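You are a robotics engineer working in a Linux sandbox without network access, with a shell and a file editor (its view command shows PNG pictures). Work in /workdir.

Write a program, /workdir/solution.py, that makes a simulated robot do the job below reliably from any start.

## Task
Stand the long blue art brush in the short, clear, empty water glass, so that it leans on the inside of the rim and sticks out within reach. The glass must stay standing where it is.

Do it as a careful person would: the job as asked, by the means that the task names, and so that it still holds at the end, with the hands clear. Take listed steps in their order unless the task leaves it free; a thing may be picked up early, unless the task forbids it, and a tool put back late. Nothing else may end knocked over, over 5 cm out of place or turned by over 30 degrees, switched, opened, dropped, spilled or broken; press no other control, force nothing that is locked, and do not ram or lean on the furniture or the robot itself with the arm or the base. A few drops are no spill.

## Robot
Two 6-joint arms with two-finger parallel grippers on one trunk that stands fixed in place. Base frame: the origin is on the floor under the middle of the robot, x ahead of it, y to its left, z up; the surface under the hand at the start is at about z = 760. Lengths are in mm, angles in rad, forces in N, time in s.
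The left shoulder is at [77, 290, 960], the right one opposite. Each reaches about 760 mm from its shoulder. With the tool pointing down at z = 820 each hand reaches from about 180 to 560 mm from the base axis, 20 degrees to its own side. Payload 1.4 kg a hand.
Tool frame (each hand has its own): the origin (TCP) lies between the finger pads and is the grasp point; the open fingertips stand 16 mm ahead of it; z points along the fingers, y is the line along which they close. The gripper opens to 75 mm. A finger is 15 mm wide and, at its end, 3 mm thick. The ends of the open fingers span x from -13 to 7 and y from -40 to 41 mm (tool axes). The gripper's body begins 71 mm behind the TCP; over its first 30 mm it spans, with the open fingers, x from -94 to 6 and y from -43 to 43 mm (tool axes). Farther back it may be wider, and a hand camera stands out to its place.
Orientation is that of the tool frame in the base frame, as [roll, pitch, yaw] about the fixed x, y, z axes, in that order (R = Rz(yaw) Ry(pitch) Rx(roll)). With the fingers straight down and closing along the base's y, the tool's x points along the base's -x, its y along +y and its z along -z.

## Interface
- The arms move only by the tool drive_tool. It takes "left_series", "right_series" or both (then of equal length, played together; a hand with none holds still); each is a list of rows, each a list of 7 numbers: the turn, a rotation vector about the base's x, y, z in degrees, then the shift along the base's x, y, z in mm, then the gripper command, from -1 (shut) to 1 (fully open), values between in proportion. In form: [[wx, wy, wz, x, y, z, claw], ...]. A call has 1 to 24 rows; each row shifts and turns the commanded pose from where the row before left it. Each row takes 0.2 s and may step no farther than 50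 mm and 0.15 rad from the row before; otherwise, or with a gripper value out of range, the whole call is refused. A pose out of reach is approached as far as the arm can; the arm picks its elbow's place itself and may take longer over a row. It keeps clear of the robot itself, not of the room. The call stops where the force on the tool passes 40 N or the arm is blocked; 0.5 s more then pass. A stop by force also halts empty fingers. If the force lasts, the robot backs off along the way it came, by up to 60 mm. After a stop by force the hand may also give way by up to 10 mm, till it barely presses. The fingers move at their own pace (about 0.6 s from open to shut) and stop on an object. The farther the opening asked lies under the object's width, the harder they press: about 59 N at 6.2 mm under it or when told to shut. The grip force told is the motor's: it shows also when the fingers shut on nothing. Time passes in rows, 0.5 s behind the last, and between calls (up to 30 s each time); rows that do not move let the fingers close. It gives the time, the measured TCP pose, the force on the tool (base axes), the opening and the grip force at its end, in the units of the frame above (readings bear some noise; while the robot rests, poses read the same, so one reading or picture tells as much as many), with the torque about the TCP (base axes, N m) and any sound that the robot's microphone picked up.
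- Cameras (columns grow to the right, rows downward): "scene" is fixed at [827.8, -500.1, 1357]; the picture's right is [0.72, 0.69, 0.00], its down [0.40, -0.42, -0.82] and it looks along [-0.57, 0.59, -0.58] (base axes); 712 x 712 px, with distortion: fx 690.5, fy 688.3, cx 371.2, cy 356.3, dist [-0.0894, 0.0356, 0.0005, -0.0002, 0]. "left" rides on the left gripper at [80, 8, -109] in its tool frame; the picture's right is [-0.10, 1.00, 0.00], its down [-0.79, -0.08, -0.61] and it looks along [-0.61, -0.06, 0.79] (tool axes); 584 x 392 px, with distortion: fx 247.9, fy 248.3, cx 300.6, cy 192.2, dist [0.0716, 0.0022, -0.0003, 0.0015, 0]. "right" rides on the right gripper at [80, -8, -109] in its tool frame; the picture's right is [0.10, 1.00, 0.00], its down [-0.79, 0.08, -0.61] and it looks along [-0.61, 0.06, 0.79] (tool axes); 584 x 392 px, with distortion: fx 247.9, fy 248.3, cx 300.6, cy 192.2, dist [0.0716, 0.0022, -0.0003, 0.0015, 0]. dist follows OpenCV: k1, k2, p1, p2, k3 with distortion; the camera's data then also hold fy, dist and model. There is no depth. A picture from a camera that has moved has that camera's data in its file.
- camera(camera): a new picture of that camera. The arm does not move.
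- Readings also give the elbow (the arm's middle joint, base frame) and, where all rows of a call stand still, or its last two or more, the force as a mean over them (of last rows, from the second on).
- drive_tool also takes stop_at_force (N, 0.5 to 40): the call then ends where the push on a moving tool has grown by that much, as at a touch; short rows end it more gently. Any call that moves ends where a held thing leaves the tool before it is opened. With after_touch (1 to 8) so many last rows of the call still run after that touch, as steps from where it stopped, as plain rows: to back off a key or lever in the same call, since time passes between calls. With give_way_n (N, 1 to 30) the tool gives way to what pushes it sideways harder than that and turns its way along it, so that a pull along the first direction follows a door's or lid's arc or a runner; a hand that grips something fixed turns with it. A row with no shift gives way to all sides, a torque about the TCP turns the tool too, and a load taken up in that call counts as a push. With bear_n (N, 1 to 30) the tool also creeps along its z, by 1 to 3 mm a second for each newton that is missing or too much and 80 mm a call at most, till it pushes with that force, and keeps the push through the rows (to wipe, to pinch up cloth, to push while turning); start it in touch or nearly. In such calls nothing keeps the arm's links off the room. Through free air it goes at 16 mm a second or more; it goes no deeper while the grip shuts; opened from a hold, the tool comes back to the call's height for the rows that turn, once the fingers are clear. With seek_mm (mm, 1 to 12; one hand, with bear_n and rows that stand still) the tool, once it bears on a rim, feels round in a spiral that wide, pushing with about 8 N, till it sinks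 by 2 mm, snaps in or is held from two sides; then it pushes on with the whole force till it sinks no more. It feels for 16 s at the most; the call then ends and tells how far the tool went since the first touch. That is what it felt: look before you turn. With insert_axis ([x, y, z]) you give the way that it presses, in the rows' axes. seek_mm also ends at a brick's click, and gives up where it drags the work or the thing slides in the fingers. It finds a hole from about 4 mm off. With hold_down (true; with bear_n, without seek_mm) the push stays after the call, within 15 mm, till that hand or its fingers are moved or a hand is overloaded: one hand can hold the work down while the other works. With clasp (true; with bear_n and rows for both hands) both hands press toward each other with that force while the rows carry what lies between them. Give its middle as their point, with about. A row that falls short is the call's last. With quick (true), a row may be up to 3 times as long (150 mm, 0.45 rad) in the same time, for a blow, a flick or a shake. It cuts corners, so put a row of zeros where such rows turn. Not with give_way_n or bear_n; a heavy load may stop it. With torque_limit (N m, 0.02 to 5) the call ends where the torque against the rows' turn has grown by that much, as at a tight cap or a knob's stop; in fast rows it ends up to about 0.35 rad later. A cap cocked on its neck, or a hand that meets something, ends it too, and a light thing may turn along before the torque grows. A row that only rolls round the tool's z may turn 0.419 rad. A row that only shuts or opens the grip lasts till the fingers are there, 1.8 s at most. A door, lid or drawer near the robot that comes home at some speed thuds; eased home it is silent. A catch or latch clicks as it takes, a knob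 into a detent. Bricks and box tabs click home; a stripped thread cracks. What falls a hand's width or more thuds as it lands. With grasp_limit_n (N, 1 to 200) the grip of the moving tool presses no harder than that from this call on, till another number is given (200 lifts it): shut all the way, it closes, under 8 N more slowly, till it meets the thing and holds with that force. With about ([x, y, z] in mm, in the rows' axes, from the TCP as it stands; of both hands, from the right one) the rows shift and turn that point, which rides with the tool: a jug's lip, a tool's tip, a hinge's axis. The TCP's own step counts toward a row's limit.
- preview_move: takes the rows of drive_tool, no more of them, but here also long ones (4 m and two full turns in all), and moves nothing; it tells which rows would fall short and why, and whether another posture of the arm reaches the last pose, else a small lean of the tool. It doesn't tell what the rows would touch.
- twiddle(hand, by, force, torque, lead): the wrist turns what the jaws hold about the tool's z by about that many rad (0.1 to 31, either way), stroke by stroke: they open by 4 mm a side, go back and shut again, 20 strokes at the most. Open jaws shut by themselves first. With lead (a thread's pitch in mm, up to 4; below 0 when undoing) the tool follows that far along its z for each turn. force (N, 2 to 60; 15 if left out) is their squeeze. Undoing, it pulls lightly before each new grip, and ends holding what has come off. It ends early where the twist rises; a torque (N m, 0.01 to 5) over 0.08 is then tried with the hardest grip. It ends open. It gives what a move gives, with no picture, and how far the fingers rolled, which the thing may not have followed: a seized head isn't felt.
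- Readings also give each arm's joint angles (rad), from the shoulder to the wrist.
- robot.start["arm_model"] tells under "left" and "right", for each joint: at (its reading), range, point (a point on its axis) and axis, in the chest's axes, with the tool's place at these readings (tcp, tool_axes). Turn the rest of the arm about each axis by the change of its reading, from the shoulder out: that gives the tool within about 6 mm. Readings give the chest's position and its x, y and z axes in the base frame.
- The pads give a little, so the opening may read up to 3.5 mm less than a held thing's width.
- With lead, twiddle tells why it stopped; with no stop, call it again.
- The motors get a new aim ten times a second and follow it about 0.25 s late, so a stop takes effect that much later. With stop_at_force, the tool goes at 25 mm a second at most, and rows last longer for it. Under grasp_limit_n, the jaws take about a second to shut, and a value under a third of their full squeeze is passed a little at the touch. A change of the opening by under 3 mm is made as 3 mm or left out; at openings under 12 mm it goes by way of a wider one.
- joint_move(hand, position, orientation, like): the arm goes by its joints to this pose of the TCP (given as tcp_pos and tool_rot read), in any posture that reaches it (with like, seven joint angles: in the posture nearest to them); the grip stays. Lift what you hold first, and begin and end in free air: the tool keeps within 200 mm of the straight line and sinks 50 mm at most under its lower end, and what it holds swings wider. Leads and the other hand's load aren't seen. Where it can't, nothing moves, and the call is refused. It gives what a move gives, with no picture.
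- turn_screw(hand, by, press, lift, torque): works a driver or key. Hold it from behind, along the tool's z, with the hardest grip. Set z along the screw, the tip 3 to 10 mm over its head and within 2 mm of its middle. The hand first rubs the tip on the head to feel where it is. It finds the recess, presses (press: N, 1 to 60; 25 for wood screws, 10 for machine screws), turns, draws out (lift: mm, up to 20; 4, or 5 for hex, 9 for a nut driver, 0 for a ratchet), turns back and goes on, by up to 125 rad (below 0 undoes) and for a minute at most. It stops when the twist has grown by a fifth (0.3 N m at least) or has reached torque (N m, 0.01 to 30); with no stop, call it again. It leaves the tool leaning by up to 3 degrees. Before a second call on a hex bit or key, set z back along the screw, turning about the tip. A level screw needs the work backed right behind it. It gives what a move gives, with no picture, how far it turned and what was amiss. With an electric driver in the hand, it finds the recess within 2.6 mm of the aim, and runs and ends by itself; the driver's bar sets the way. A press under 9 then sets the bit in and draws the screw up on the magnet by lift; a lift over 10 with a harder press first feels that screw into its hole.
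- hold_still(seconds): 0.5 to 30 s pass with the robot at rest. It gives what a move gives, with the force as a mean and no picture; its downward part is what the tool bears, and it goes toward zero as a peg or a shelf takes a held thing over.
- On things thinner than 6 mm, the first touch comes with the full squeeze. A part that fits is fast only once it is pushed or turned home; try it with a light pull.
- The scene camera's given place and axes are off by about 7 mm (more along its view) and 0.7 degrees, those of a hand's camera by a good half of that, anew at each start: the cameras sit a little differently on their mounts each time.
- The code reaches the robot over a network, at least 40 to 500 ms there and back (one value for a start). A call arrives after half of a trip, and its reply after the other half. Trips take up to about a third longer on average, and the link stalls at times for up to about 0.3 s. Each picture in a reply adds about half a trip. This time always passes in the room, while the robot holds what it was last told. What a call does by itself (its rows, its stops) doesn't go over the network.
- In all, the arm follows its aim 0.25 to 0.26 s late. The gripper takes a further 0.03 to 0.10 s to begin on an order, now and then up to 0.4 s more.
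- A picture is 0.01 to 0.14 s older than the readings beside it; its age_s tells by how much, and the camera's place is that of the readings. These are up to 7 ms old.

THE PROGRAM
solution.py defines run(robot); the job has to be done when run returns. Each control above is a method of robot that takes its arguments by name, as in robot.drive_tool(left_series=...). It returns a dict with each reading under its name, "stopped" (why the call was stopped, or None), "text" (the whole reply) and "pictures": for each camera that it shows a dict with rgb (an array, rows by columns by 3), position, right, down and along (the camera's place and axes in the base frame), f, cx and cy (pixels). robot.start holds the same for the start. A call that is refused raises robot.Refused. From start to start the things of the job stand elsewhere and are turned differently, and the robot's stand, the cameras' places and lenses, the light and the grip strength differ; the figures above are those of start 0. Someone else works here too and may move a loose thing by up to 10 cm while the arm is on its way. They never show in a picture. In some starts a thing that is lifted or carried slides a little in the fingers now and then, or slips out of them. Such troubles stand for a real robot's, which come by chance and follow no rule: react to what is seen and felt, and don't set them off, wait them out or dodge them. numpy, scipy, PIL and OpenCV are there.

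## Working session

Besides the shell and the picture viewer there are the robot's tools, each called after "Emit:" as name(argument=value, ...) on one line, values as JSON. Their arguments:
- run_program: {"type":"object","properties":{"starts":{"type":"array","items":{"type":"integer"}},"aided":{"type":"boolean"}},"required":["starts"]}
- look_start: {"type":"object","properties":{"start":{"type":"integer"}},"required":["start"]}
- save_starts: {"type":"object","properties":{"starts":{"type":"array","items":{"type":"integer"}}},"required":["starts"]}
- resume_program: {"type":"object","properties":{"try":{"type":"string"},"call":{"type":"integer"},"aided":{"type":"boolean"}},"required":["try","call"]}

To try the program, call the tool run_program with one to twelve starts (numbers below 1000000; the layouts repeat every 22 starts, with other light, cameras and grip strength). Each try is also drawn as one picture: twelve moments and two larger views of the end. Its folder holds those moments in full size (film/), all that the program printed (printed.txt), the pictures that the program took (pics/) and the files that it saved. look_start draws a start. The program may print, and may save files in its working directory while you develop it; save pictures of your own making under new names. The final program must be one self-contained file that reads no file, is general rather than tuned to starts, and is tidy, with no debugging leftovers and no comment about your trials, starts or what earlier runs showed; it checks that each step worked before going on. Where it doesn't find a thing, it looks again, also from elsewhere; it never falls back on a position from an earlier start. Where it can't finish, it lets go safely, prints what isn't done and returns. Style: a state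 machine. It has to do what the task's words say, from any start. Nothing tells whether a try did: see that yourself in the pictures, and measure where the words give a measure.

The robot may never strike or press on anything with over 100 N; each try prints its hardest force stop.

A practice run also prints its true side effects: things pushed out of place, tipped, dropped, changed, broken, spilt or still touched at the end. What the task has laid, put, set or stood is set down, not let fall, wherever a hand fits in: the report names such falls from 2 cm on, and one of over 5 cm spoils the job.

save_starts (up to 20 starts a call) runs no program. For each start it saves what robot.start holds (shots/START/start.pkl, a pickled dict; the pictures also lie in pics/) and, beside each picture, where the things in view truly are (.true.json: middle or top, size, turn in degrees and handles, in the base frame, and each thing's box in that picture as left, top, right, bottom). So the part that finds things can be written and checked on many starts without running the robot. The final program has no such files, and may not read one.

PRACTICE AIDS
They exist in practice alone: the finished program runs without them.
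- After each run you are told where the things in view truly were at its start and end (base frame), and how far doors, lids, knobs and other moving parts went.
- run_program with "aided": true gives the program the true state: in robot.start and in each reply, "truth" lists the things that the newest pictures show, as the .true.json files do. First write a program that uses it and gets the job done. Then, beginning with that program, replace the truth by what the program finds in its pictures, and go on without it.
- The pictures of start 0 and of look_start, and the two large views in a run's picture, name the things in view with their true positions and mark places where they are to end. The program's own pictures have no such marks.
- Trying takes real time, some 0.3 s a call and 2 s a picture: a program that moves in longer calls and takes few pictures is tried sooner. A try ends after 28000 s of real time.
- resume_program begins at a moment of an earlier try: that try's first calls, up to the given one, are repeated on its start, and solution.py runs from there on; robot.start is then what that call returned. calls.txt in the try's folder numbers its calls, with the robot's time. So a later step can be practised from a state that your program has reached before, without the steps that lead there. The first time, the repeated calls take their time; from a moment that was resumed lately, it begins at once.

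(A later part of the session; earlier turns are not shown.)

```bash
cd /workdir; cat src/f_job.py
```

```text
# ----------------------------------------------------------- state machine

Fitting = namedtuple("Fitting", "depth astray tip_room rim_room")
Fitting.__doc__ = """How far the brush's tip is below the rim and off its best line, and how much
room the brush has to the glass's wall at its tip and where it passes the rim."""


def fitting(brush, grasp, glass):
    tip, up = lower_end(brush, grasp)
    depth = RIM_Z - tip[2]
    wall = np.interp(depth, (0.0, GLASS_DEPTH), (RIM_RADIUS - 1.5, GLASS_FLOOR_RADIUS))
    crossing = tip + up * max(depth, 0.0) / max(up[2], 0.1)
    return Fitting(depth, norm((tip - glass - tip_offset(up, depth))[:2]), wall - 1.5 - norm((tip - glass)[:2]),
                   RIM_RADIUS - 1.5 - BRUSH_RADIUS - norm((crossing - glass)[:2]))


def standing_brush(grasp, glass, lean, azimuth):
    """A brush on the floor of the glass that leans so far to that side."""
    up = heading(azimuth) * np.sin(lean) + UP * np.cos(lean)
    tip = glass + tip_offset(up, GLASS_DEPTH) - GLASS_DEPTH * UP
    return Brush(tip + BRUSH_LENGTH * up, -up) if grasp.bristles_down else Brush(tip, up)


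class Job:
    """Each state is a method that does one step, checks it and returns the next state, or None at the end."""

    MOST_STEPS = 90
    MOST_ENTRIES = 6
    STAGES = (-22.0, 30.0, 78.0, GLASS_DEPTH - 3.0)

    def __init__(self, robot):
        self.rig = Rig(robot)
        self.scene_eye = np.array(robot.start["pictures"]["scene"]["position"], float)
        self.glass = None             # the middle of the rim
        self.brush = None             # the brush where it lies
        self.held = None              # the brush in the tool frame, while it is gripped
        self.may_stand = False        # the brush left the fingers at the glass and was not found lying since
        self.arm = self.grasp = self.insertion_turn = self.picked_at = None
        self.lookouts = []            # poses for the free hand's camera, the one in use first
        self.rims = {}                # the last sighting of the rim from the scene camera and from a hand
        self.tried = Counter()
        self.entries = 0              # tries at the glass with the present grip
        self.trouble = "the brush is not in the glass"

    @property
    def watcher(self):
        return self.rig.other(self.arm)

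    def run(self):
        state = self.survey
        for _ in range(self.MOST_STEPS):
            print(state.__name__)
            try:
                state = state()
            except Halted as halt:
                state = self.setback(f"a move was halted ({halt})", self.recover)
            except ValueError as error:
                state = self.setback(f"a fit or a plan had no solution ({error})", self.recover)
            if state is None:
                return
        self.give_up()

    def setback(self, trouble, next_state):
        print(f"  {trouble}")
        self.trouble = trouble
        return next_state

    # -- states

    def survey(self):
        """Find the glass and the lying brush, from ever more places."""
        rim = handle = None
        for view in self.vantages():
            if rim is None:
                found = self.rim_in(view, anywhere=True)
                rim, self.glass = (Sighting(view, None, found), rim_centre(found)) if found else (None, None)
            if handle is None and (found := search_brush(view)) and not self.may_be_standing(view, found[1]):
                guess, handle = found[0], Sighting(view, found[1], None)
            if rim and handle:
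                sightings = [handle._replace(rim=rim.rim)] if rim.view is handle.view else [handle, rim]
                fit = Fit(sightings, guess, self.glass, Doubt(40.0, 0.3, 40.0))
                self.brush, self.glass = fit.brush, fit.glass
                return self.plan
        return self.setback("the brush was not found on the table" if rim else "the glass was not found", self.give_up)

    def plan(self):
        """Choose the arm, the grasp, the way into the glass and the places to watch it from."""
        plan = plan_job(self.rig.arms, self.brush, self.glass, self.scene_eye, self.tried)
        if plan is None:
            return self.setback("neither hand can take the brush where it lies and reach the glass", self.give_up)
        self.arm, self.grasp, self.insertion_turn = plan
        self.tried[self.arm, self.grasp[:4]] += 1
        pose = grasp_pose(self.brush, self.grasp)
        self.choose_lookouts(to_tool(pose, self.brush), [pose, hover_pose(self.arm, pose)])
        return self.post_lookout

    def post_lookout(self):
        """Bring the free hand to where its camera sees the rim."""
        if not self.go_to_lookout():
            return self.setback("the free hand found no place from which it sees the glass",
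                                self.put_back if self.held else self.make_room)
        view = self.rig.look(self.watcher)
        if self.glass_moved(self.rig.look(), view):
            return self.replan if self.held else self.plan
        if self.rim_in(view) is None:
            self.drop_lookout()
            return self.post_lookout
        return self.carry if self.held else self.approach

    def approach(self):
        """Hover over the brush and check that it, and the glass, are still as planned."""
        self.travel(self.arm, hover_pose(self.arm, grasp_pose(self.brush, self.grasp)), PINCH_OPENING)
        views = [self.rig.look(self.arm), self.rig.look()]
        glass_moved = self.glass_moved(views[1])
        fit = self.find_lying_brush(views, 40.0)
        if fit is None:
            return self.setback("the brush is not where it was", self.survey)
        self.glass, self.may_stand = fit.glass, False
        room = glass_gap(self.arm.spheres(grasp_pose(fit.brush, self.grasp), PINCH_OPENING), self.glass)
        if glass_moved or room < 10.0 or self.arm.slack(grasp_pose(self.brush, self.grasp)) < 0.05:
            self.brush = fit.brush
            return self.plan
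        return self.descend

    def descend(self):
        """Straddle the brush, with a look on the way down and another when the fingertips touch the table."""
        rig, arm = self.rig, self.arm
        rig.settle(arm, straddle_pose(self.brush, self.grasp, 26.0), tolerance=5.0)
        if not self.find_lying_brush([rig.look(arm)], 15.0):
            return self.setback("the brush is not under the hand", self.step_back)
        rig.settle(arm, straddle_pose(self.brush, self.grasp, 16.0), tolerance=4.0)
        self.touch_down(straddle_pose(self.brush, self.grasp, 0.0))
        view = rig.look(arm)
        end_on = abs(unit(along(self.brush, HANDLE_LENGTH / 2) - view.origin) @ self.brush.axis) > np.cos(0.35)
        if not (end_on or self.find_lying_brush([view], 12.0)):
            return self.setback("the brush is not under the hand", self.step_back)
        aside = along(to_tool(rig.pose(arm), self.brush), pinch_place(self.grasp))[1]
        if abs(aside) > PINCH_OPENING / 2 - BRUSH_RADIUS:
            return self.setback("the brush is not between the fingers", self.step_back)
        return self.pinch

    def pinch(self):
        """Shut the fingers and lift; the opening tells whether the brush came along."""
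        rig, arm = self.rig, self.arm
        if abs(self.grasp.roll) > np.radians(9.0):
            self.narrow_down()
        self.picked_at = rig.pose(arm)
        lying = to_tool(self.picked_at, self.brush)
        axis, place = unit(lying.axis * (1, 0, 1)), pinch_place(self.grasp)
        self.held, self.entries = Brush(along(lying, place) * (1, 0, 1) - place * axis, axis), 0
        rig.grip(arm, 0.0, rows=4)
        if self.holding():
            rig.follow(arm, hover_pose(arm, self.picked_at), pace=12.0)
        return self.carry if self.holding() else self.recover

    def carry(self):
        """Turn the brush upright on the way to a place well above the glass."""
        if self.glass_moved(self.rig.look()):
            return self.replan
        self.travel(self.arm, insertion_pose(self.insertion_turn, self.held, self.grasp, self.glass, APPROACH_DEPTH))
        return self.aim if self.holding() else self.recover

    def aim(self):
        """Measure how the brush now sits in the fingers, and turn the hand to suit."""
        rig, arm = self.rig, self.arm
        scene, side = rig.look(), rig.look(self.watcher)
        if self.glass_moved(scene, side):
            return self.replan
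        pose = rig.pose(arm)
        guesses = [to_base(pose, swung(self.held, self.grasp, angle)) for angle in (*SWINGS, -SWINGS[1])]
        fit = self.measure(chain([scene, side], self.other_lookouts()), guesses, Doubt(18.0, 0.5, 25.0))
        if not self.holding():
            return self.recover
        if fit is None:
            return self.setback("the held brush could not be measured against the glass", self.replan)
        self.held, self.glass = to_tool(pose, fit.brush), fit.glass
        tip, up = lower_end(self.held, self.grasp)
        self.grasp = self.grasp._replace(reach=min(self.grasp.reach, (FINGERTIPS - tip) @ up))
        R, cost = plan_insertion(arm, seated(self.held, self.grasp), self.grasp, self.glass, [self.scene_eye], pose.R)
        if np.isinf(cost) or norm(rotvec_between(pose.R, R)) > 0.25:
            return self.replan
        rig.nudge(arm, insertion_pose(R, self.held, self.grasp, self.glass, self.STAGES[0] - 10.0))
        return self.insert

    def insert(self):
        """Lower the brush in stages, measuring it against the rim after each, till its tip is at the glass's floor."""
        rig, arm = self.rig, self.arm
        stage = self.STAGES[0]
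        for _ in range(10):
            borne = self.bring_tip(stage)
            if not self.holding():
                return self.recover
            pose = rig.pose(arm)
            fit = self.track(to_base(pose, self.held))
            if fit is None:
                return self.setback("the brush or the glass is not seen as expected", self.back_out)
            self.held, self.glass = to_tool(pose, fit.brush), fit.glass
            now = fitting(fit.brush, self.grasp, self.glass)
            room = min(now.tip_room, now.rim_room)
            if now.depth > 0.0 and room < -4.0:
                return self.setback("the brush missed the opening", self.back_out)
            if now.depth > GLASS_DEPTH - (30.0 if borne else 8.0):
                return self.release
            if borne:
                return self.setback("something stopped the brush above the floor of the glass", self.back_out)
            if now.astray < 7.0 or (now.depth > 0.0 and room > 13.0):
                stage = next((depth for depth in self.STAGES if depth > stage), stage)
        return self.setback("the brush could not be brought to the floor of the glass", self.back_out)

    def release(self):
        """Open slowly, so that the brush sinks against the rim, and draw the hand back off it."""
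        rig, arm = self.rig, self.arm
        self.held, self.may_stand = None, True
        rig.ease(arm, 4.0)
        rig.grip(arm, RELEASE_OPENING, rows=8)
        pose, other = rig.aim[arm], rig.spheres(self.watcher)
        for length in (80.0, 65.0, 50.0, 30.0):
            back = shifted(pose, length * (0.1 * UP - pose.R[:, 2]))
            if arm.slack(back) > 0.02 and spheres_gap(arm.spheres(back, RELEASE_OPENING), other) > 10.0:
                break
        rig.follow(arm, back, pace=10.0)
        self.clear_off(arm)
        return self.verify

    def verify(self):
        """See whether the brush stands on the floor of the glass and touches the rim from inside."""
        guesses = [standing_brush(self.grasp, self.glass, 0.0, 0.0)]
        guesses += [standing_brush(self.grasp, self.glass, 0.45, azimuth) for azimuth in np.arange(8) * np.pi / 4]
        fit = self.measure(self.closing_views(), guesses, Doubt(30.0, 0.5, 25.0))
        if fit:
            now = fitting(fit.brush, self.grasp, fit.glass)
            if now.depth > GLASS_DEPTH - 25.0 and now.tip_room > -12.0 and abs(now.rim_room) < 9.0:
                return self.finish
        return self.setback("the brush was not seen standing in the glass", self.survey)

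    def finish(self):
        for arm in self.rig.arms:
            with suppress(Halted):
                self.clear_off(arm)
        print("Done: the brush stands in the glass and leans on the rim.")
        return None

    def back_out(self):
        """Lift the brush out of the glass for a new try."""
        self.lift_out()
        return self.replan

    def replan(self):
        """Plan the way into the glass anew for the brush as it is held; after many tries, take it anew."""
        self.entries += 1
        held = seated(self.held, self.grasp)
        self.insertion_turn, cost = plan_insertion(self.arm, held, self.grasp, self.glass, [self.scene_eye])
        if np.isinf(cost) or self.entries > self.MOST_ENTRIES:
            return self.setback("the brush can't be put into the glass as it is held", self.put_back)
        self.choose_lookouts(held, [])
        return self.post_lookout

    def put_back(self):
        self.lay_down()
        return self.step_back

    def step_back(self):
        """Lift the empty hand off the table, to find everything anew."""
        pose = self.rig.pose(self.arm)
        if pose.p[2] < TABLE_Z + HOVER_HEIGHT:
            self.rig.follow(self.arm, hover_pose(self.arm, pose), opening=PINCH_OPENING)
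        return self.survey

    def make_room(self):
        """Draw both empty hands back to the sides, to plan anew from there."""
        for arm in (self.arm, self.watcher):
            with suppress(Halted):
                self.travel(arm, overlook_pose(arm, *OVERLOOKS[0]), PINCH_OPENING)
        return self.survey

    def recover(self):
        """Go on after a halted move or a lost brush."""
        if self.holding():
            return self.back_out
        if self.held is None:
            return self.survey if self.arm is None else self.step_back
        at_glass = self.tip_over_glass()
        self.held = None
        if not at_glass:
            self.rig.grip(self.arm, PINCH_OPENING)
        return self.setback("the brush is not in the fingers", self.release if at_glass else self.step_back)

    def give_up(self):
        """Lay the brush back if it is still held, and say what is not done."""
        for _ in range(3):
            if self.holding():
                with suppress(Halted):
                    self.lift_out()
                    self.lay_down()
                    self.step_back()
        print(f"Not done: the brush is not known to stand in the glass; {self.trouble}.")
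        return None

    # -- moves

    def travel(self, arm, goal, opening=None):
        """Take a hand to the goal, clear of the glass, the brush and the other arm."""
        rig = self.rig
        obstacles, load = [rig.spheres(rig.other(arm))], np.zeros((1, 4))
        if self.held and arm is self.arm:
            load = swing_spheres(self.held, self.grasp)
        elif self.held:
            obstacles.append(carried(rig.pose(self.arm), swing_spheres(self.held, self.grasp)))
        if self.may_stand and self.glass is not None:
            obstacles.append(standing_zone(self.glass))
        path = route(arm, rig.aim[arm], goal, self.glass, np.concatenate(obstacles), load)
        if path is None:
            raise Halted("no free way leads there")
        rig.follow(arm, path, pace=24.0 if self.held else 32.0, opening=opening)

    def touch_down(self, target):
        """Go down to the target and on till the table stops the hand, so that it rests there lightly."""
        self.rig.nudge(self.arm, shifted(target, -3.0 * UP), pace=5.0)
        self.feel_for_table(target.p[2] - 10.0)
        self.rig.ease(self.arm, 9.0)

    def feel_for_table(self, lowest):
        """Lower the aim in small steps till the hand no longer follows it, or has passed that height."""
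        rig, arm = self.rig, self.arm
        for _ in range(8):
            height = rig.pose(arm).p[2]
            if rig.trail(arm) > 22.0:
                break
            rig.follow(arm, shifted(rig.aim[arm], -5.0 * UP), pace=5.0)
            if (height - rig.pose(arm).p[2] < 1.5 and rig.trail(arm) > 13.0) or height < lowest:
                break

    def narrow_down(self):
        """A rolled hand rests on one fingertip, which rises as it closes: narrow the fingers and sink after it."""
        lowest = self.rig.pose(self.arm).p[2] - 12.0
        for opening in (20.0, 13.0):
            self.rig.grip(self.arm, opening, rows=2)
            self.feel_for_table(lowest)

    def bring_tip(self, depth):
        """Shift the hand till the tip is on its line into the glass at this depth; True if something bears it first."""
        rig, arm = self.rig, self.arm
        for _ in range(3):
            pose = rig.pose(arm)
            target = insertion_pose(pose.R, self.held, self.grasp, self.glass, depth)
            lacking = target.p - pose.p
            if norm(lacking[:2]) < 4.0 and -3.5 < lacking[2] < 7.0:
                break
            rig.nudge(arm, target, pace=8.0)
            if lacking[2] < -3.5 and pose.p[2] - rig.pose(arm).p[2] < 1.2 and rig.trail(arm) > 12.0:
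                return True
        return False

    def lift_out(self):
        pose = self.rig.pose(self.arm)
        rise = fitting(to_base(pose, self.held), self.grasp, self.glass).depth - APPROACH_DEPTH
        if self.tip_over_glass() and rise > 0.0:
            self.rig.follow(self.arm, shifted(self.rig.aim[self.arm], rise * UP), pace=10.0)

    def lay_down(self):
        """Lay the held brush where it was taken from, and let go."""
        self.travel(self.arm, hover_pose(self.arm, self.picked_at))
        self.touch_down(self.picked_at)
        self.held = None
        self.rig.grip(self.arm, PINCH_OPENING, rows=3)

    def clear_off(self, arm):
        """Unless the hand is well clear of the glass and what stands in it, shift it the way that gains most room."""
        start = self.rig.aim[arm]
        azimuth, elevation, length = grid(np.radians(np.arange(0, 360, 20)), np.radians((0, 25, 50, 75)), (50.0, 90.0))
        ways = (heading(azimuth) * np.cos(elevation)[:, None] + UP * np.sin(elevation)[:, None]) * length[:, None]
        steps = start.p + ways[:, None] * np.linspace(0.0, 1.0, 5)[:, None]
        poses = Pose(steps, np.broadcast_to(start.R, (*steps.shape, 3)))
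        spheres = arm.spheres(poses, self.rig.width(arm))
        room = np.minimum(spheres_gap(spheres, standing_zone(self.glass)), glass_gap(spheres, self.glass))
        free = np.minimum.reduce([spheres_gap(spheres, self.rig.spheres(self.rig.other(arm))),
                                  trunk_gap(spheres[..., :HAND_SPHERES, :]), 600.0 * arm.slack(poses)])[:, 1:]
        merit = np.where((free.min(1) > 15.0) & (room.min(1) > room[:, 0] - 1.0), room.mean(1), -np.inf)
        if room[0, 0] < 70.0 and np.isfinite(merit.max()):
            self.rig.follow(arm, shifted(start, ways[merit.argmax()]), pace=18.0)

    # -- the free hand's camera

    def choose_lookouts(self, held, other_poses):
        """Rank the places for the free hand that are clear of the holding arm here, at the glass and at other_poses."""
        rig, arm = self.rig, self.arm
        over, *_ = poses = [insertion_pose(self.insertion_turn, held, self.grasp, self.glass, depth)
                            for depth in (APPROACH_DEPTH, GLASS_DEPTH)]
        obstacles = [arm.spheres(pose, PINCH_OPENING) for pose in (*poses, *other_poses, rig.pose(arm))]
        obstacles += [standing_zone(self.glass), carried(over, swing_spheres(held, self.grasp))]
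        sights = [(arm.spheres(pose, 9.0), points)
                  for pose, points in sight_points(self.insertion_turn, held, self.grasp, self.glass)]
        self.lookouts = plan_lookouts(self.watcher, rig.mount(self.watcher), self.glass, np.concatenate(obstacles),
                                      sights, rig.look())

    def drop_lookout(self):
        self.lookouts = [each for each in self.lookouts if norm(each.p - self.lookouts[0].p) > 90.0]

    def go_to_lookout(self):
        """Move the free hand to the best lookout that it can get to; False if there is none."""
        while self.lookouts:
            with suppress(Halted):
                if norm(self.lookouts[0].p - self.rig.aim[self.watcher].p) > 1.0:
                    self.travel(self.watcher, self.lookouts[0], 0.0)
                return True
            self.drop_lookout()
        return False

    def other_lookouts(self):
        """Views of the glass from the next few lookouts."""
        for _ in range(3):
            self.drop_lookout()
            if self.go_to_lookout():
                yield self.rig.look(self.watcher)

    def closing_views(self):
        """Views of the glass once both hands are empty: as they stand, then with each hand as the watcher in turn."""
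        rig = self.rig
        yield rig.look()
        yield rig.look(self.watcher)
        for _ in rig.arms:
            self.arm = self.watcher
            parked = rig.spheres(self.arm)
            self.lookouts = plan_lookouts(self.watcher, rig.mount(self.watcher), self.glass,
                                          np.concatenate([parked, standing_zone(self.glass)]),
                                          [(parked, ring(self.glass, 6))], rig.look())
            if self.go_to_lookout():
                yield rig.look(self.watcher)
            yield from self.other_lookouts()

    # -- looking

    def vantages(self):
        """Views of the table: first without moving, then with the hands drawn aside, then from over it."""
        rig = self.rig
        yield rig.look()
        for arm in rig.arms:
            yield rig.look(arm)
        for (x, y), arm in product(OVERLOOKS, rig.arms):
            pose = overlook_pose(arm, x, y)
            if self.may_stand and self.glass is not None:
                if spheres_gap(arm.spheres(pose, PINCH_OPENING), standing_zone(self.glass)) < 30.0:
                    continue
            with suppress(Halted):
                self.travel(arm, pose, PINCH_OPENING)
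            yield rig.look()
            yield rig.look(arm)

    def holding(self):
        return self.held is not None and 1.2 < self.rig.width(self.arm) < 13.0

    def tip_over_glass(self):
        tip = lower_end(to_base(self.rig.pose(self.arm), self.held), self.grasp)[0]
        return norm((tip - self.glass)[:2]) < 2 * GLASS_RADIUS

    def may_be_standing(self, view, handle):
        """Whether a brush that seems to lie may be the one that was left in the glass."""
        return self.may_stand and (self.glass is None or abs(handle.normal @ (self.glass - view.origin)) < 45.0)

    def last_rim(self, view):
        last = self.rims.get(view.on_hand)
        return last if last and norm(last.eye - view.origin) < 0.5 else None

    def rim_in(self, view, anywhere=False):
        """The rim as this view shows it; a fuller sighting from the same place holds while the rim is still there."""
        last = self.last_rim(view)
        rim = None if self.glass is None else see_rim(view, self.glass)
        if last and score_rings(view, last.ring[None])[0] > 0.25:
            if rim is None or rim.cover <= (last.cover if norm(rim_shift(last, rim)) < 8.0 else min(last.cover, 0.55)):
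                return last
        if anywhere and (rim is None or rim.cover < 0.55):
            rim = max(filter(None, (rim, search_rim(view))), key=lambda each: each.cover, default=None)
        if rim:
            self.rims[view.on_hand] = rim
        return rim

    def glass_moved(self, *views):
        """Whether the first of these views that shows the glass has it elsewhere; its new place is then noted."""
        for view in views:
            last, rim = self.last_rim(view), self.rim_in(view, anywhere=True)
            if rim:
                shift = rim_shift(last, rim) if last else rim_centre(rim) - self.glass
                if norm(shift) < (12.0 if last else 55.0):
                    return False
                print("  the glass has moved")
                self.glass, self.rims = self.glass + shift, {view.on_hand: rim}
                return True
        return False

    def find_lying_brush(self, views, band):
        """Refine where the brush lies as the hand reads it. Gives the fit, if the first view shows it within band."""
        sightings = [Sighting(view, see_brush(view, self.brush, band, 50.0), self.last_rim(view)) for view in views]
        if sightings[0].handle is None:
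            return None
        fit = Fit(sightings, self.brush, self.glass, Doubt(band / 2, 0.1, 20.0))
        brush = fit.brush_as_read(0)
        ends = np.array([0.0, BRUSH_LENGTH])
        if fit.misfit > 6.0 or norm(along(brush, ends) - along(self.brush, ends)).max() > band + 15.0:
            return None
        self.brush = brush
        return fit

    def sighting(self, view, rim, guess, band, slack):
        """The brush near the guess, with the rim. An end of the handle isn't trusted in the glass or at the fingers."""
        handle = see_brush(view, guess, band, slack)
        if handle is None:
            return None
        marks = {end for end in handle.marks if along(guess, end)[2] > rim.ring[:, 2].mean()
                 and not (self.held and abs(end - pinch_place(self.grasp)) < 35.0)}
        return Sighting(view, handle._replace(marks=marks), rim)

    def sightings(self, view, guesses, slack):
        """The different brushes that this view shows near the guesses, the clearest first."""
        rim = self.rim_in(view)
        if rim is None:
            return []
        offset = rim.ring.mean(0) - self.glass
        seen = (self.sighting(view, rim, Brush(guess.butt + offset, guess.axis), 30.0, slack) for guess in guesses)
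        found = []
        for each in sorted(filter(None, seen), key=lambda each: -each.handle.strength):
            if all(abs(each.handle.normal @ other.handle.normal) < 0.998 for other in found):
                found.append(each)
        return found[:3]

    def measure(self, views, guesses, doubt):
        """Fit the upright brush and the glass to two of the views, taking no more of these than it needs.

        A first fit finds the line of the brush; along that line its ends are then looked for.
        """
        anchor, earlier = pinch_place(self.grasp), []
        for view in views:
            latest = self.sightings(view, guesses, 0.0)
            for pair in product(earlier, latest):
                line = agreeing_fit(pair, guesses[0], self.glass, doubt, anchor)
                if line is None:
                    continue
                pair = [self.sighting(each.view, each.rim, line.brush_as_read(index), 9.0, 40.0) or each
                        for index, each in enumerate(pair)]
                fit = agreeing_fit(pair, guesses[0], self.glass, doubt, anchor)
                if fit and any(each.handle.marks for each in fit.sightings):
                    return fit
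            earlier += latest
        return None

    def track(self, guess):
        """Follow the brush from where it was last measured; one view will do if the other doesn't show it."""
        views = (self.rig.look(self.watcher), self.rig.look())
        seen = [sighting for view in views for sighting in self.sightings(view, [guess], 20.0)]
        return agreeing_fit(seen, guess, self.glass, Doubt(4.0, 0.08, 2.0), pinch_place(self.grasp)) if seen else None


def run(robot):
    Job(robot).run()
```

```bash
cd /workdir; ls runs | tail -20; cat runs/018_start9/printed.txt | head -80; cat src/z_debug.py; cat src/z_pinch.py; cat runs/018_start9/calls.txt | head -40
```

```text
014_start228
014_start229
014_start230
015_start223
016_start0
016_start10
017_start223
017_start25
017_start3
017_start47
018_start12
018_start16
018_start18
018_start223
018_start31
018_start34
018_start38
018_start4
018_start69
018_start9
survey
plan
post_lookout
approach
descend
  the brush is not under the hand
step_back
survey
plan
post_lookout
approach
descend
pinch
  a move was halted (stopped in row 8 (left hand): the held thing left the tool; the commanded pose is now the measured one)
recover
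  the brush is not in the fingers
step_back
survey
plan
post_lookout
approach
descend
pinch
  a move was halted (stopped in row 3 (left hand): the held thing left the tool; the commanded pose is now the measured one)
recover
back_out
replan
post_lookout
carry
recover
  the brush is not in the fingers
release
verify
  the brush was not seen standing in the glass
survey
plan
post_lookout
approach
descend
pinch
recover
  the brush is not in the fingers
step_back
survey
plan
  neither hand can take the brush where it lies and reach the glass
give_up
Not done: the brush is not known to stand in the glass; neither hand can take the brush where it lies and reach the glass.


# ---- dev hook
import pickle as _pk
np.set_printoptions(precision=1,suppress=True,linewidth=200)
import builtins as _bi
_DF=open('debug.txt','w')
def print(*a,**k):
    _bi.print(*a,file=_DF,flush=True)
    if not str(a[0]).startswith('   '): _bi.print(*a)
_LOG=[];_TR={};_N=[0]
def _truth():
    b=_TR.get('art brush');g=_TR.get('brush water glass')
    return b,g
class _Spy:
    def __init__(s,r): s._r=r;s.start=r.start;s.Refused=r.Refused;s._note(r.start)
    def _note(s,rep):
        for t in rep.get('truth') or []: _TR[t['name']]=t
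    def __getattr__(s,n):
        f=getattr(s._r,n)
        def g(**k):
            rep=f(**k);s._note(rep);_N[0]+=1
            if n=='drive_tool':
                h='left' if 'left_series' in k else 'right'
                J=_JOB[0];arm=J.rig.arms[h=='right']
                print('   #%d %s rows %d t %.1f'%(_N[0],h,len(k[h+'_series']),rep['clock']),'p',np.array(rep[h+'_tcp_pos']),'lag',np.array(rep[h+'_tcp_pos'])-J.rig.aim[arm].p,'tw %.3f'%norm(rotvec_between(J.rig.aim[arm].R,Rotation.from_euler('xyz',rep[h+'_tool_rot']).as_matrix())),'st %.0f'%arm.joints(J.rig.aim[arm])[1],'F',rep[h+'_wrist_force'],'w',rep[h+'_gripper_width'],rep['stopped'] or '',[l for l in rep['text'].split('\n') if 'sound' in l or 'short' in l] or '')
            if n=='camera' and _N[0]<3: print('     keys',list(rep))
            return rep
        return g
_JOB=[None]
_View=View
class View(_View):
    def __init__(s,pic,sph,tcp=None):
        _View.__init__(s,pic,sph,tcp);s.n=_N[0]
        _LOG.append(('view',s.n,{k:v for k,v in pic.items() if k!='rgb'},sph,tcp,dict(_TR)))
_see_brush=see_brush
def see_brush(view,guess,*a,**k):
    r=_see_brush(view,guess,*a,**k)
    _LOG.append(('see_brush',view.n,tuple(guess),a,k))
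    return r
_see_rim=see_rim
def see_rim(view,glass):
    r=_see_rim(view,glass);_LOG.append(('see_rim',view.n,glass))
    if r is None or r.cover<.55: print('     rim #%d'%view.n,'hand' if view.on_hand else 'scene',r and ('%.2f'%r.cover,r.ring.mean(0)-glass))
    return r
_Fit=Fit
class Fit(_Fit):
    def __init__(s,*a,**k):
        _Fit.__init__(s,*a,**k)
        c=along(s.brush,112.5)
        print('     seen',[('#%d'%v.n,'hand' if v.on_hand else 'scene',h and ([int(x) for x in h.span],list(h.marks),int(h.strength)),r and round(float(r.cover),2)) for v,h,r in s.sightings])
        print('     FIT mis %.1f'%s.misfit,'mid',c,'d',c-along(s.guess,112.5),'dang %.1f'%np.degrees(angle_between(s.brush.axis,s.guess.axis)),'glass',s.glass[:2],'corr',[(np.degrees(Rotation.from_matrix(R).as_rotvec()),t) for R,t in s.corrections])
        b,g=_truth()
        if not s.lying:
            bd=_JOB[0].grasp;J=_JOB[0];P=J.rig.pose(J.arm)
            print('       depth/astray/tip/rim',np.array(fitting(s.brush,bd,s.glass)),'pinch in tool',along(to_tool(P,s.brush),pinch_place(bd)),'axis',100*to_tool(P,s.brush).axis,'lean %.1f az %.0f'%(np.degrees(np.arccos(abs(s.brush.axis[2]))),np.degrees(np.arctan2(s.brush.axis[1],s.brush.axis[0]))))
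        if b and g:
            print('       TRUE',b['centre'],b['yaw'],b['tilt'],b['size'],b['foot_top_z'],g['centre'][:2],'rel err',(c-s.glass*(1,1,0))-(np.array(b['centre'])-np.array(g['centre'])*(1,1,0)))
_plan_job=plan_job
def plan_job(*a,**k):
    r=_plan_job(*a,**k)
    if r: print('     PLAN',r[0].side,r[1]._replace(pitch=round(np.degrees(r[1].pitch)),roll=round(np.degrees(r[1].roll))))
    return r
def run(robot):
    J=Job(_Spy(robot));_JOB[0]=J
    try: J.run()
    finally: _pk.dump(_LOG,open('log.pkl','wb'))


# ---- dev hook: repeated rolled pinches
def run(robot):
    J=Job(_Spy(robot));_JOB[0]=J;rig=J.rig
    try:
        J.survey()
        for roll,pitch,reach in ((16,10,156),(24,10,156),(-24,10,156),(28,30,166),(34,10,156),(-34,20,146),(34,30,166),(28,20,184),(-28,20,184),(40,10,156)):
            if J.survey()!=J.plan: _bi.print('no survey');break
            best=None
            for arm in rig.arms:
                for cd in (False,True):
                    g=Grasp(False,float(reach),cd,np.radians(pitch),np.radians(roll));P=grasp_pose(J.brush,g)
                    sp=arm.spheres(P,34.);sl=min(arm.slack(P),arm.slack(hover_pose(arm,P)))
                    if sl>.08 and glass_gap(sp,J.glass)>25 and table_gap(sp[FINGER_SPHERES:])>15 and trunk_gap(sp[:HAND_SPHERES])>15 and spheres_gap(sp,rig.spheres(rig.other(arm)))>40 and (best is None or sl>best[0]): best=(sl,arm,g)
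            if best is None: _bi.print(roll,pitch,reach,'skip');continue
            _,J.arm,J.grasp=best
            try:
                s=J.approach
                while s in (J.approach,J.descend,J.pinch): last=s.__name__;s=s()
                _bi.print(roll,pitch,reach,J.arm.side,J.grasp.camera_down,last,'->',s.__name__,'w',rig.width(J.arm),'N',_N[0])
                print('   RESULT',roll,pitch,reach,s.__name__)
                if J.holding():
                    rig.look(J.arm);J.touch_down(J.picked_at)
                J.held=None;rig.grip(J.arm,34.,rows=3);J.step_back()
            except Halted as h: _bi.print('halt',h);J.held=None;rig.grip(J.arm,34.);J.step_back()
    finally: _pk.dump(_LOG,open('log.pkl','wb'))
1 0.3 s camera
2 2.5 s camera
3 7.1 s drive_tool
4 7.6 s camera
5 8.3 s camera
6 13.4 s drive_tool
7 13.9 s camera
8 14.5 s camera
9 17.3 s drive_tool
10 17.7 s camera
11 19.7 s drive_tool
12 20.3 s camera
13 22.0 s camera
14 24.8 s drive_tool
15 25.3 s camera
16 26.0 s camera
17 33.0 s drive_tool
18 35.2 s drive_tool
19 35.7 s camera
20 36.4 s camera
21 38.9 s drive_tool
22 39.3 s camera
23 41.0 s drive_tool
24 43.1 s drive_tool
25 44.7 s drive_tool
26 46.0 s drive_tool
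27 46.4 s camera
28 48.7 s drive_tool
29 50.3 s drive_tool
30 51.9 s drive_tool
31 53.6 s drive_tool
32 55.2 s drive_tool
33 62.3 s drive_tool
34 65.2 s drive_tool
35 66.9 s drive_tool
36 67.4 s camera
37 69.2 s camera
38 72.0 s drive_tool
39 72.5 s camera
40 73.2 s camera
```

```bash
cd /workdir; cat src/b_vision.py
```

```text
# ------------------------------------------------------------------ vision

BrushSighting = namedtuple("BrushSighting", "normal span ends marks strength")
BrushSighting.__doc__ = """The plane through the camera that holds the brush, the stretch of the handle that
shows, the rays to the ends of that stretch, which of them are the handle's own ends, and the blue seen (pixels)."""
RimSighting = namedtuple("RimSighting", "eye normals ring cover")
RimSighting.__doc__ = """The camera's place, the outward normals of planes through it that touch the rim,
the rim's points as this camera would have them, and the share of the rim that was seen."""
Sighting = namedtuple("Sighting", "view handle rim")
Doubt = namedtuple("Doubt", "place direction glass")


class View:
    """One picture with its camera and the robot parts (as spheres) that may hide things in it."""

    RIDGE_DIRECTIONS = 8

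    def __init__(self, picture, robot_spheres, wrist=None):
        self.origin = np.array(picture["position"], float)
        self.axes = np.stack([picture["right"], picture["down"], picture["along"]], 1).astype(float)
        self.focal = np.array([picture["f"], picture.get("fy", picture["f"])], float)
        self.middle = np.array([picture["cx"], picture["cy"]], float)
        self.dist = np.array(picture.get("dist", np.zeros(5)), float)
        self.spheres = robot_spheres
        self.on_hand = wrist is not None
        self.pivot = wrist if self.on_hand else self.origin
        rgb = np.asarray(picture["rgb"], np.float32)
        self.size = np.array(rgb.shape[1::-1])
        self.grey = np.log(cv2.GaussianBlur(rgb.mean(2), (0, 0), 0.6) + 25.0)
        tone = np.log(cv2.GaussianBlur(rgb, (0, 0), 0.6) + 14.0)
        white = (self.grey > np.percentile(self.grey, 70)) & (np.ptp(tone, axis=2) < 0.3)
        if white.sum() > 500:
            tone -= np.median(tone[white], 0)
        red, green, blue = np.moveaxis(tone, 2, 0)
        self.blue = np.maximum(np.minimum(blue - red, 1.7 * (blue - green)) - 0.06, 0.0)
        self.brown = red - blue
        self._ridges = None

    def project(self, points):
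        local = (points - self.origin) @ self.axes
        depth = np.maximum(local[..., 2], 1e-3)
        x, y = local[..., 0] / depth, local[..., 1] / depth
        r2 = x * x + y * y
        k1, k2, p1, p2, k3 = self.dist
        gain = 1 + r2 * (k1 + r2 * (k2 + r2 * k3))
        bent = np.stack([x * gain + 2 * p1 * x * y + p2 * (r2 + 2 * x * x),
                         y * gain + 2 * p2 * x * y + p1 * (r2 + 2 * y * y)], -1)
        return np.where(r2[..., None] < 3.0, bent * self.focal + self.middle, -1e3)

    def rays(self, pixels):
        matrix = np.array([[self.focal[0], 0, self.middle[0]], [0, self.focal[1], self.middle[1]], [0, 0, 1]])
        flat = cv2.undistortPoints(pixels.reshape(-1, 1, 2).astype(float), matrix, self.dist)[:, 0]
        return unit(np.c_[flat, np.ones(len(flat))] @ self.axes.T)

    def frames(self, points, border=2.0):
        pixels = self.project(points)
        return np.all((pixels > border) & (pixels < self.size - 1 - border), -1)

    def shows(self, points, margin=0.0):
        return self.frames(points) & (sight_gap(self.origin, points, self.spheres) > margin)

    @staticmethod
    def sample(layer, pixels, border=cv2.BORDER_CONSTANT):
        return cv2.remap(layer, pixels.astype(np.float32), None, cv2.INTER_LINEAR, borderMode=border)

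    def looks_down_on(self, points):
        """Whether a level ring at these points would show as an open ellipse, and not edge-on."""
        return unit(self.origin - points)[..., 2] > 0.3

    def pixel_size(self, point):
        return norm(point - self.origin) / self.focal[0]

    @property
    def ridges(self):
        """For each direction across a line, how much each pixel looks like a thin dark line (0 to 1)."""
        if self._ridges is None:
            pixels = np.stack(np.meshgrid(*map(np.arange, self.size)), -1)
            layers = []
            for across in heading(np.arange(self.RIDGE_DIRECTIONS) * np.pi / self.RIDGE_DIRECTIONS)[:, :2]:
                flanks = [self.sample(self.grey, pixels + side * across, cv2.BORDER_REPLICATE) for side in (-2.5, 2.5)]
                lengthwise = across[::-1] * (1.5, -1.5)
                depth = np.minimum(*flanks) - self.grey
                depth = np.minimum.reduce([self.sample(depth, pixels + k * lengthwise) for k in (-1, 0, 1)])
                layers.append(cv2.dilate(np.clip((depth - 0.02) / 0.08, 0, 1), np.ones((3, 3), np.uint8)))
            self._ridges = np.stack(layers)
        return self._ridges


def ring_normals(pixels):
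    tangent = np.roll(pixels, -1, -2) - np.roll(pixels, 1, -2)
    return unit(tangent[..., ::-1] * (1.0, -1.0))


def score_rings(view, rings):
    """The share of each ring (n, points, 3) that runs along a thin dark line."""
    pixels = view.project(rings)
    across = ring_normals(pixels)
    layer = np.rint(np.arctan2(across[..., 1], across[..., 0]) * view.RIDGE_DIRECTIONS / np.pi).astype(int)
    inside = np.all((pixels >= 0) & (pixels <= view.size - 1), -1)
    column, row = np.moveaxis(np.rint(pixels * inside[..., None]).astype(int), -1, 0)
    return (view.ridges[layer % view.RIDGE_DIRECTIONS, row, column] * inside).mean(-1)


def trace_rim(view, guess):
    """Follow the dark line near the ring guess (points, 3); None unless it is a clean ellipse."""
    pixels = view.project(guess)
    across = ring_normals(pixels)
    phase = np.arange(len(guess)) * 2 * np.pi / len(guess)
    basis = np.stack([np.ones_like(phase), np.cos(phase), np.sin(phase), np.cos(2 * phase), np.sin(2 * phase)], 1)
    step, flank = 0.25, 10
    offset = np.zeros(len(guess))
    for reach in (4.0, 2.0, 1.25):
        steps = np.arange(-reach - flank * step, reach + flank * step + 0.01, step)
        spots = pixels[:, None] + (offset[:, None] + steps)[..., None] * across[:, None]
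        profile = view.sample(view.grey, spots, cv2.BORDER_REPLICATE)
        left, centre, right = profile[:, :-2 * flank], profile[:, flank:-flank], profile[:, 2 * flank:]
        peak = ((left + right) / 2 - centre).argmax(1)
        clear = (np.minimum(left, right) - centre)[np.arange(len(peak)), peak] > 0.05
        found = offset + steps[flank:-flank][peak]
        for spread in (2.0, 1.0, 0.6, 0.6):
            weight = clear / (1 + ((found - offset) / spread) ** 2) ** 2
            offset = basis @ np.linalg.solve(basis.T @ (basis * weight[:, None]) + 0.05 * np.eye(5),
                                             basis.T @ (weight * found))
    good = clear & (np.abs(found - offset) < 0.7)
    if good.mean() < 0.4:
        return None
    spots, curve = pixels + found[:, None] * across, pixels + offset[:, None] * across
    tangents = ring_normals(curve)[:, ::-1] * (1.0, -1.0)
    normals = unit(np.cross(view.rays(spots - tangents), view.rays(spots + tangents)))
    normals *= np.sign(normals @ (view.origin - guess.mean(0)))[:, None]
    traced = view.origin + view.rays(curve) * norm(guess - view.origin)[:, None]
    return RimSighting(view.origin, normals[good], traced, good.mean())


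def best_rim(view, rings, tries=4):
    """Trace the best few of these rings that lie apart, and keep the most complete."""
    scores = np.concatenate([score_rings(view, part[:, ::2]) for part in np.array_split(rings, 1 + len(rings) // 8000)])
    centres = rings[:, ::len(rings[0]) // 2].mean(1)
    traced = []
    for _ in range(tries):
        best = scores.argmax()
        if scores[best] < 0.3:
            break
        traced.append(trace_rim(view, rings[best]))
        scores[norm(centres - centres[best]) < 8.0] = 0.0
    return max(filter(None, traced), key=lambda rim: rim.cover, default=None)


def see_rim(view, glass):
    """The rim near where it is expected, allowing for the camera's own error."""
    if not view.looks_down_on(glass):
        return None
    sight = unit(glass - view.origin)
    side = unit(np.cross(sight, UP))
    swing = np.arange(-1.0, 1.001, 0.05) * 0.17 if view.on_hand else np.arange(-1.0, 1.001, 0.1) * 0.03
    a, b, scale = grid(swing, swing, (0.92, 0.96, 1.0, 1.04, 1.08) if view.on_hand else (1.0,))
    turns = turn(a[:, None] * side + b[:, None] * np.cross(sight, side))
    rings = ring(view.origin + scale[:, None] * (glass - view.origin), 64) - view.origin
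    return best_rim(view, rings @ np.swapaxes(turns, 1, 2) + view.origin)


def search_rim(view):
    """The rim anywhere in the work area; more of it has to show than where it is expected."""
    levels, farthest, least = ((-30.0, -15.0, 0.0, 15.0, 30.0), 480.0, 0.62) if view.on_hand else ((0.0,), np.inf, 0.48)
    centres = grid(np.arange(*WORK_AREA[0], 3.0), np.arange(*WORK_AREA[1], 3.0), RIM_Z + np.array(levels)).T
    centres = centres[view.frames(centres, 10.0) & view.looks_down_on(centres)]
    centres = centres[norm(centres - view.origin) < farthest]
    rim = best_rim(view, ring(centres, 64).astype(np.float32), 8) if len(centres) else None
    return rim if rim and rim.cover > least else None


def rim_centre(rim):
    """Where this sighting alone puts the middle of the rim."""
    return np.r_[rim.ring.mean(0)[:2], RIM_Z]


def rim_shift(before, after):
    """How far the glass went between two sightings from the same place."""
    rays = np.array([before.ring.mean(0), after.ring.mean(0)]) - before.eye
    return np.diff(rays / rays[:, 2:], axis=0)[0] * (RIM_Z - before.eye[2])


def see_brush(view, guess, band, slack):
    """The blue handle within band of the guess; the blue's ends count as the handle's within slack of them."""
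    side = unit(np.cross(guess.axis, along(guess, HANDLE_LENGTH / 2) - view.origin))
    s = np.arange(-60.0, HANDLE_LENGTH + 60.0)
    t = np.arange(-band - 15.0, band + 15.01, 0.5)
    strip = view.sample(view.blue, view.project(along(guess, s)[:, None] + t[:, None] * side))
    strip = cv2.morphologyEx(strip, cv2.MORPH_TOPHAT, np.ones((1, 41), np.uint8))

    share = s / HANDLE_LENGTH
    starts, ends = grid(*[np.arange(-band, band + 0.1, 1.5)] * 2)
    lines = starts[:, None] + np.outer(ends - starts, share)
    columns = np.clip(np.rint((lines - t[0]) * 2).astype(int), 0, len(t) - 1)
    smooth = cv2.blur(np.minimum(strip, 0.5), (9, 1))
    line = lines[smooth[np.arange(len(s)), columns].sum(1).argmax()]

    for _ in range(3):
        apart = np.abs(t - line[:, None])
        core = np.where(apart < 2.5, strip, 0.0).max(1)
        level = np.median(np.sort(core)[-40:])
        if level < 0.2:
            return None
        weight = np.where(apart < 8.0, np.minimum(strip, 0.6 * level), 0.0) ** 2
        middle = weight @ t / (weight.sum(1) + 1e-9)
        rows = core > 0.3 * level
        trust = rows / (1 + (middle - line) ** 2)
        line = np.polyval(np.polyfit(s, middle, 1, w=trust), s)
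    rows &= np.abs(middle - line) < 2.0

    edges = np.flatnonzero(np.diff(np.r_[0, cv2.medianBlur(rows.astype(np.uint8)[:, None], 5)[:, 0], 0]))
    runs = [(first, last - 1) for first, last in edges.reshape(-1, 2) if last - first >= 10]
    seen = sum(last - first + 1 for first, last in runs)
    if seen < 35:
        return None
    first, last = runs[0][0], runs[-1][1]
    last -= np.argmax(core[last::-1] > 0.5 * np.median(core[max(first, last - 12):last + 1]))
    points = along(guess, s) + line[:, None] * side
    normal = unit(np.cross(points[first] - view.origin, points[last] - view.origin))

    marks = set()
    for row, place in zip((first, last), HANDLE_ENDS):
        around = points[np.clip([row - 5, row, row + 5], 0, len(s) - 1)]
        if abs(s[row] - place) < slack and view.shows(around, 1.0 if view.on_hand else 6.0).all():
            marks.add(place)
    ends = points[[first, last]]
    strength = norm(np.subtract(*view.project(ends))) * seen / (last - first + 1)
    return BrushSighting(normal, np.clip(s[[first, last]], *HANDLE_ENDS), unit(ends - view.origin), marks, strength)


def search_brush(view):
    """The brush lying anywhere in the work area, as (brush, sighting), or None."""
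    cell = 1.5
    xs, ys = (np.arange(low - 110.0, high + 110.0, cell) for low, high in WORK_AREA)
    plane = np.stack([*np.meshgrid(xs, ys), np.full((len(ys), len(xs)), LYING_Z)], -1)
    blue = view.sample(view.blue, view.project(plane))
    thin = cv2.morphologyEx(blue, cv2.MORPH_TOPHAT, cv2.getStructuringElement(cv2.MORPH_ELLIPSE, (15, 15)))
    mask = cv2.morphologyEx((thin > 0.16).astype(np.uint8), cv2.MORPH_CLOSE, np.ones((3, 3), np.uint8))
    count, labels, stats, _ = cv2.connectedComponentsWithStats(mask)
    best, best_score = None, 0.0
    for label in range(1, count):
        if not 100 < stats[label, cv2.CC_STAT_AREA] < 1600:
            continue
        blob = plane[labels == label]
        centre = blob.mean(0)
        _, spread, directions = np.linalg.svd(blob - centre, full_matrices=False)
        if spread[0] < 7 * spread[1]:
            continue
        for axis in (directions[0], -directions[0]):
            s = (blob - centre) @ axis
            length = np.ptp(s)
            if not 85.0 < length < 1.25 * HANDLE_LENGTH:
                continue
            for butt in (s.min(), s.max() - HANDLE_LENGTH):
                brush = Brush(centre + butt * axis, axis)
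                score = likeness(view, brush) * min(length, HANDLE_LENGTH) / HANDLE_LENGTH
                if score > max(best_score, 0.35):
                    sighting = see_brush(view, brush, 8.0, 35.0)
                    if sighting and sighting.marks:
                        best, best_score = (brush, sighting), score
    return best


def likeness(view, brush):
    """How well a lying brush fits the picture: a blue handle that thickens toward brown bristles (0 to 1)."""
    s = np.arange(0.0, BRUSH_LENGTH, 2.0)
    points = along(brush, s)
    pixels = view.project(points[:, None] + np.arange(-12.0, 12.1)[:, None] * np.cross(brush.axis, UP))
    blue, brown = view.sample(view.blue, pixels), view.sample(view.brown, pixels)
    shown = view.shows(points)
    handle = shown & (s < HANDLE_LENGTH)
    if handle.sum() < 35:
        return 0.0
    filled = np.mean(blue[handle, 9:16].max(1) > 0.12)
    taper = np.corrcoef(np.minimum(s[handle], 130.0), blue[handle].sum(1) + 1e-6 * s[handle])[0, 1]
    bristles = shown & (np.abs(s - HANDLE_LENGTH - FERRULE_LENGTH - 12.0) < 9.0)
    tuft = np.clip(np.mean(brown[bristles, 9:16].max(1)) / 0.45, 0, 1) if bristles.any() else 0.5
    return filled * (0.6 * max(taper, 0.0) + 0.4 * tuft)


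class Fit:
    """Brush, glass and each camera's own error, fitted together to the sightings.

    The guesses count for as much as doubt says. The brush is a lying one
    unless anchor tells at which point along it the guess is surest.
    """

    def __init__(self, sightings, brush, glass, doubt, anchor=None):
        self.sightings, self.guess, self.glass_guess, self.doubt = sightings, brush, glass, doubt
        self.lying = anchor is None
        self.anchor = BRUSH_LENGTH / 2 if self.lying else anchor
        solved = least_squares(self.errors, np.zeros(8 + 6 * len(sightings)), method="lm")
        self.brush, self.glass, self.corrections = self.unpack(solved.x)
        self.cost, self.misfit = solved.cost, np.abs(solved.fun).max()

    def unpack(self, x):
        axis = unit(self.guess.axis + x[3:6])
        brush = Brush(along(self.guess, self.anchor) + x[:3] - self.anchor * axis, axis)
        corrections = [(turn(part[:3]), part[3:]) for part in x[8:].reshape(-1, 6)]
        return brush, self.glass_guess + np.r_[x[6:8], 0.0], corrections

    def errors(self, x):
        brush, glass, corrections = self.unpack(x)
        errors = [x[:3] / self.doubt.place, x[3:6] / self.doubt.direction, x[6:8] / self.doubt.glass]
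        if self.lying:
            errors.append([(along(brush, self.anchor)[2] - LYING_Z) / 2.0, brush.axis[2] / 0.015])
        for (view, handle, rim), (R, shift), part in zip(self.sightings, corrections, x[8:].reshape(-1, 6)):
            errors += [part[:3] / (0.05 if view.on_hand else 0.009), part[3:] / 6.0]
            eye = view.pivot + R @ (view.origin - view.pivot) + shift
            if handle:
                normal = R @ handle.normal
                stretch = along(brush, handle.span)
                errors.append((stretch - eye) @ normal / (0.3 + 0.4 * view.pixel_size(stretch)))
                for place, ray, outward in zip(HANDLE_ENDS, handle.ends, (1.0, -1.0)):
                    end = along(brush, place)
                    unseen = outward * (end - eye) @ np.cross(R @ ray, normal) / (0.7 + view.pixel_size(end))
                    errors.append([min(unseen, 0.4 * unseen if place in handle.marks else 0.0)])
            if rim:
                normals = rim.normals @ R.T
                errors.append((normals @ (glass - eye) + RIM_RADIUS * norm(normals[:, :2])) / view.pixel_size(glass))
        return np.concatenate(errors)

    def brush_as_read(self, index):
        """The brush in the frame in which the hand of this view reads its pose."""
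        (R, shift), pivot = self.corrections[index], self.sightings[index].view.pivot
        return Brush(pivot + R.T @ (self.brush.butt - pivot - shift), R.T @ self.brush.axis)


def agreeing_fit(sightings, *guesses):
    """The fit that takes as many of the blue's ends for the handle's as agree; None if the lines themselves don't."""
    marks = [(index, end) for index, each in enumerate(sightings) for end in each.handle.marks]

    def fit_with(kept):
        return Fit([each._replace(handle=each.handle._replace(marks={end for at, end in kept if at == index}))
                    for index, each in enumerate(sightings)], *guesses)

    for count in range(len(marks), -1, -1):
        fit = min(map(fit_with, combinations(marks, count)), key=lambda each: each.cost)
        if fit.misfit < 4.0:
            return fit
    return None
```

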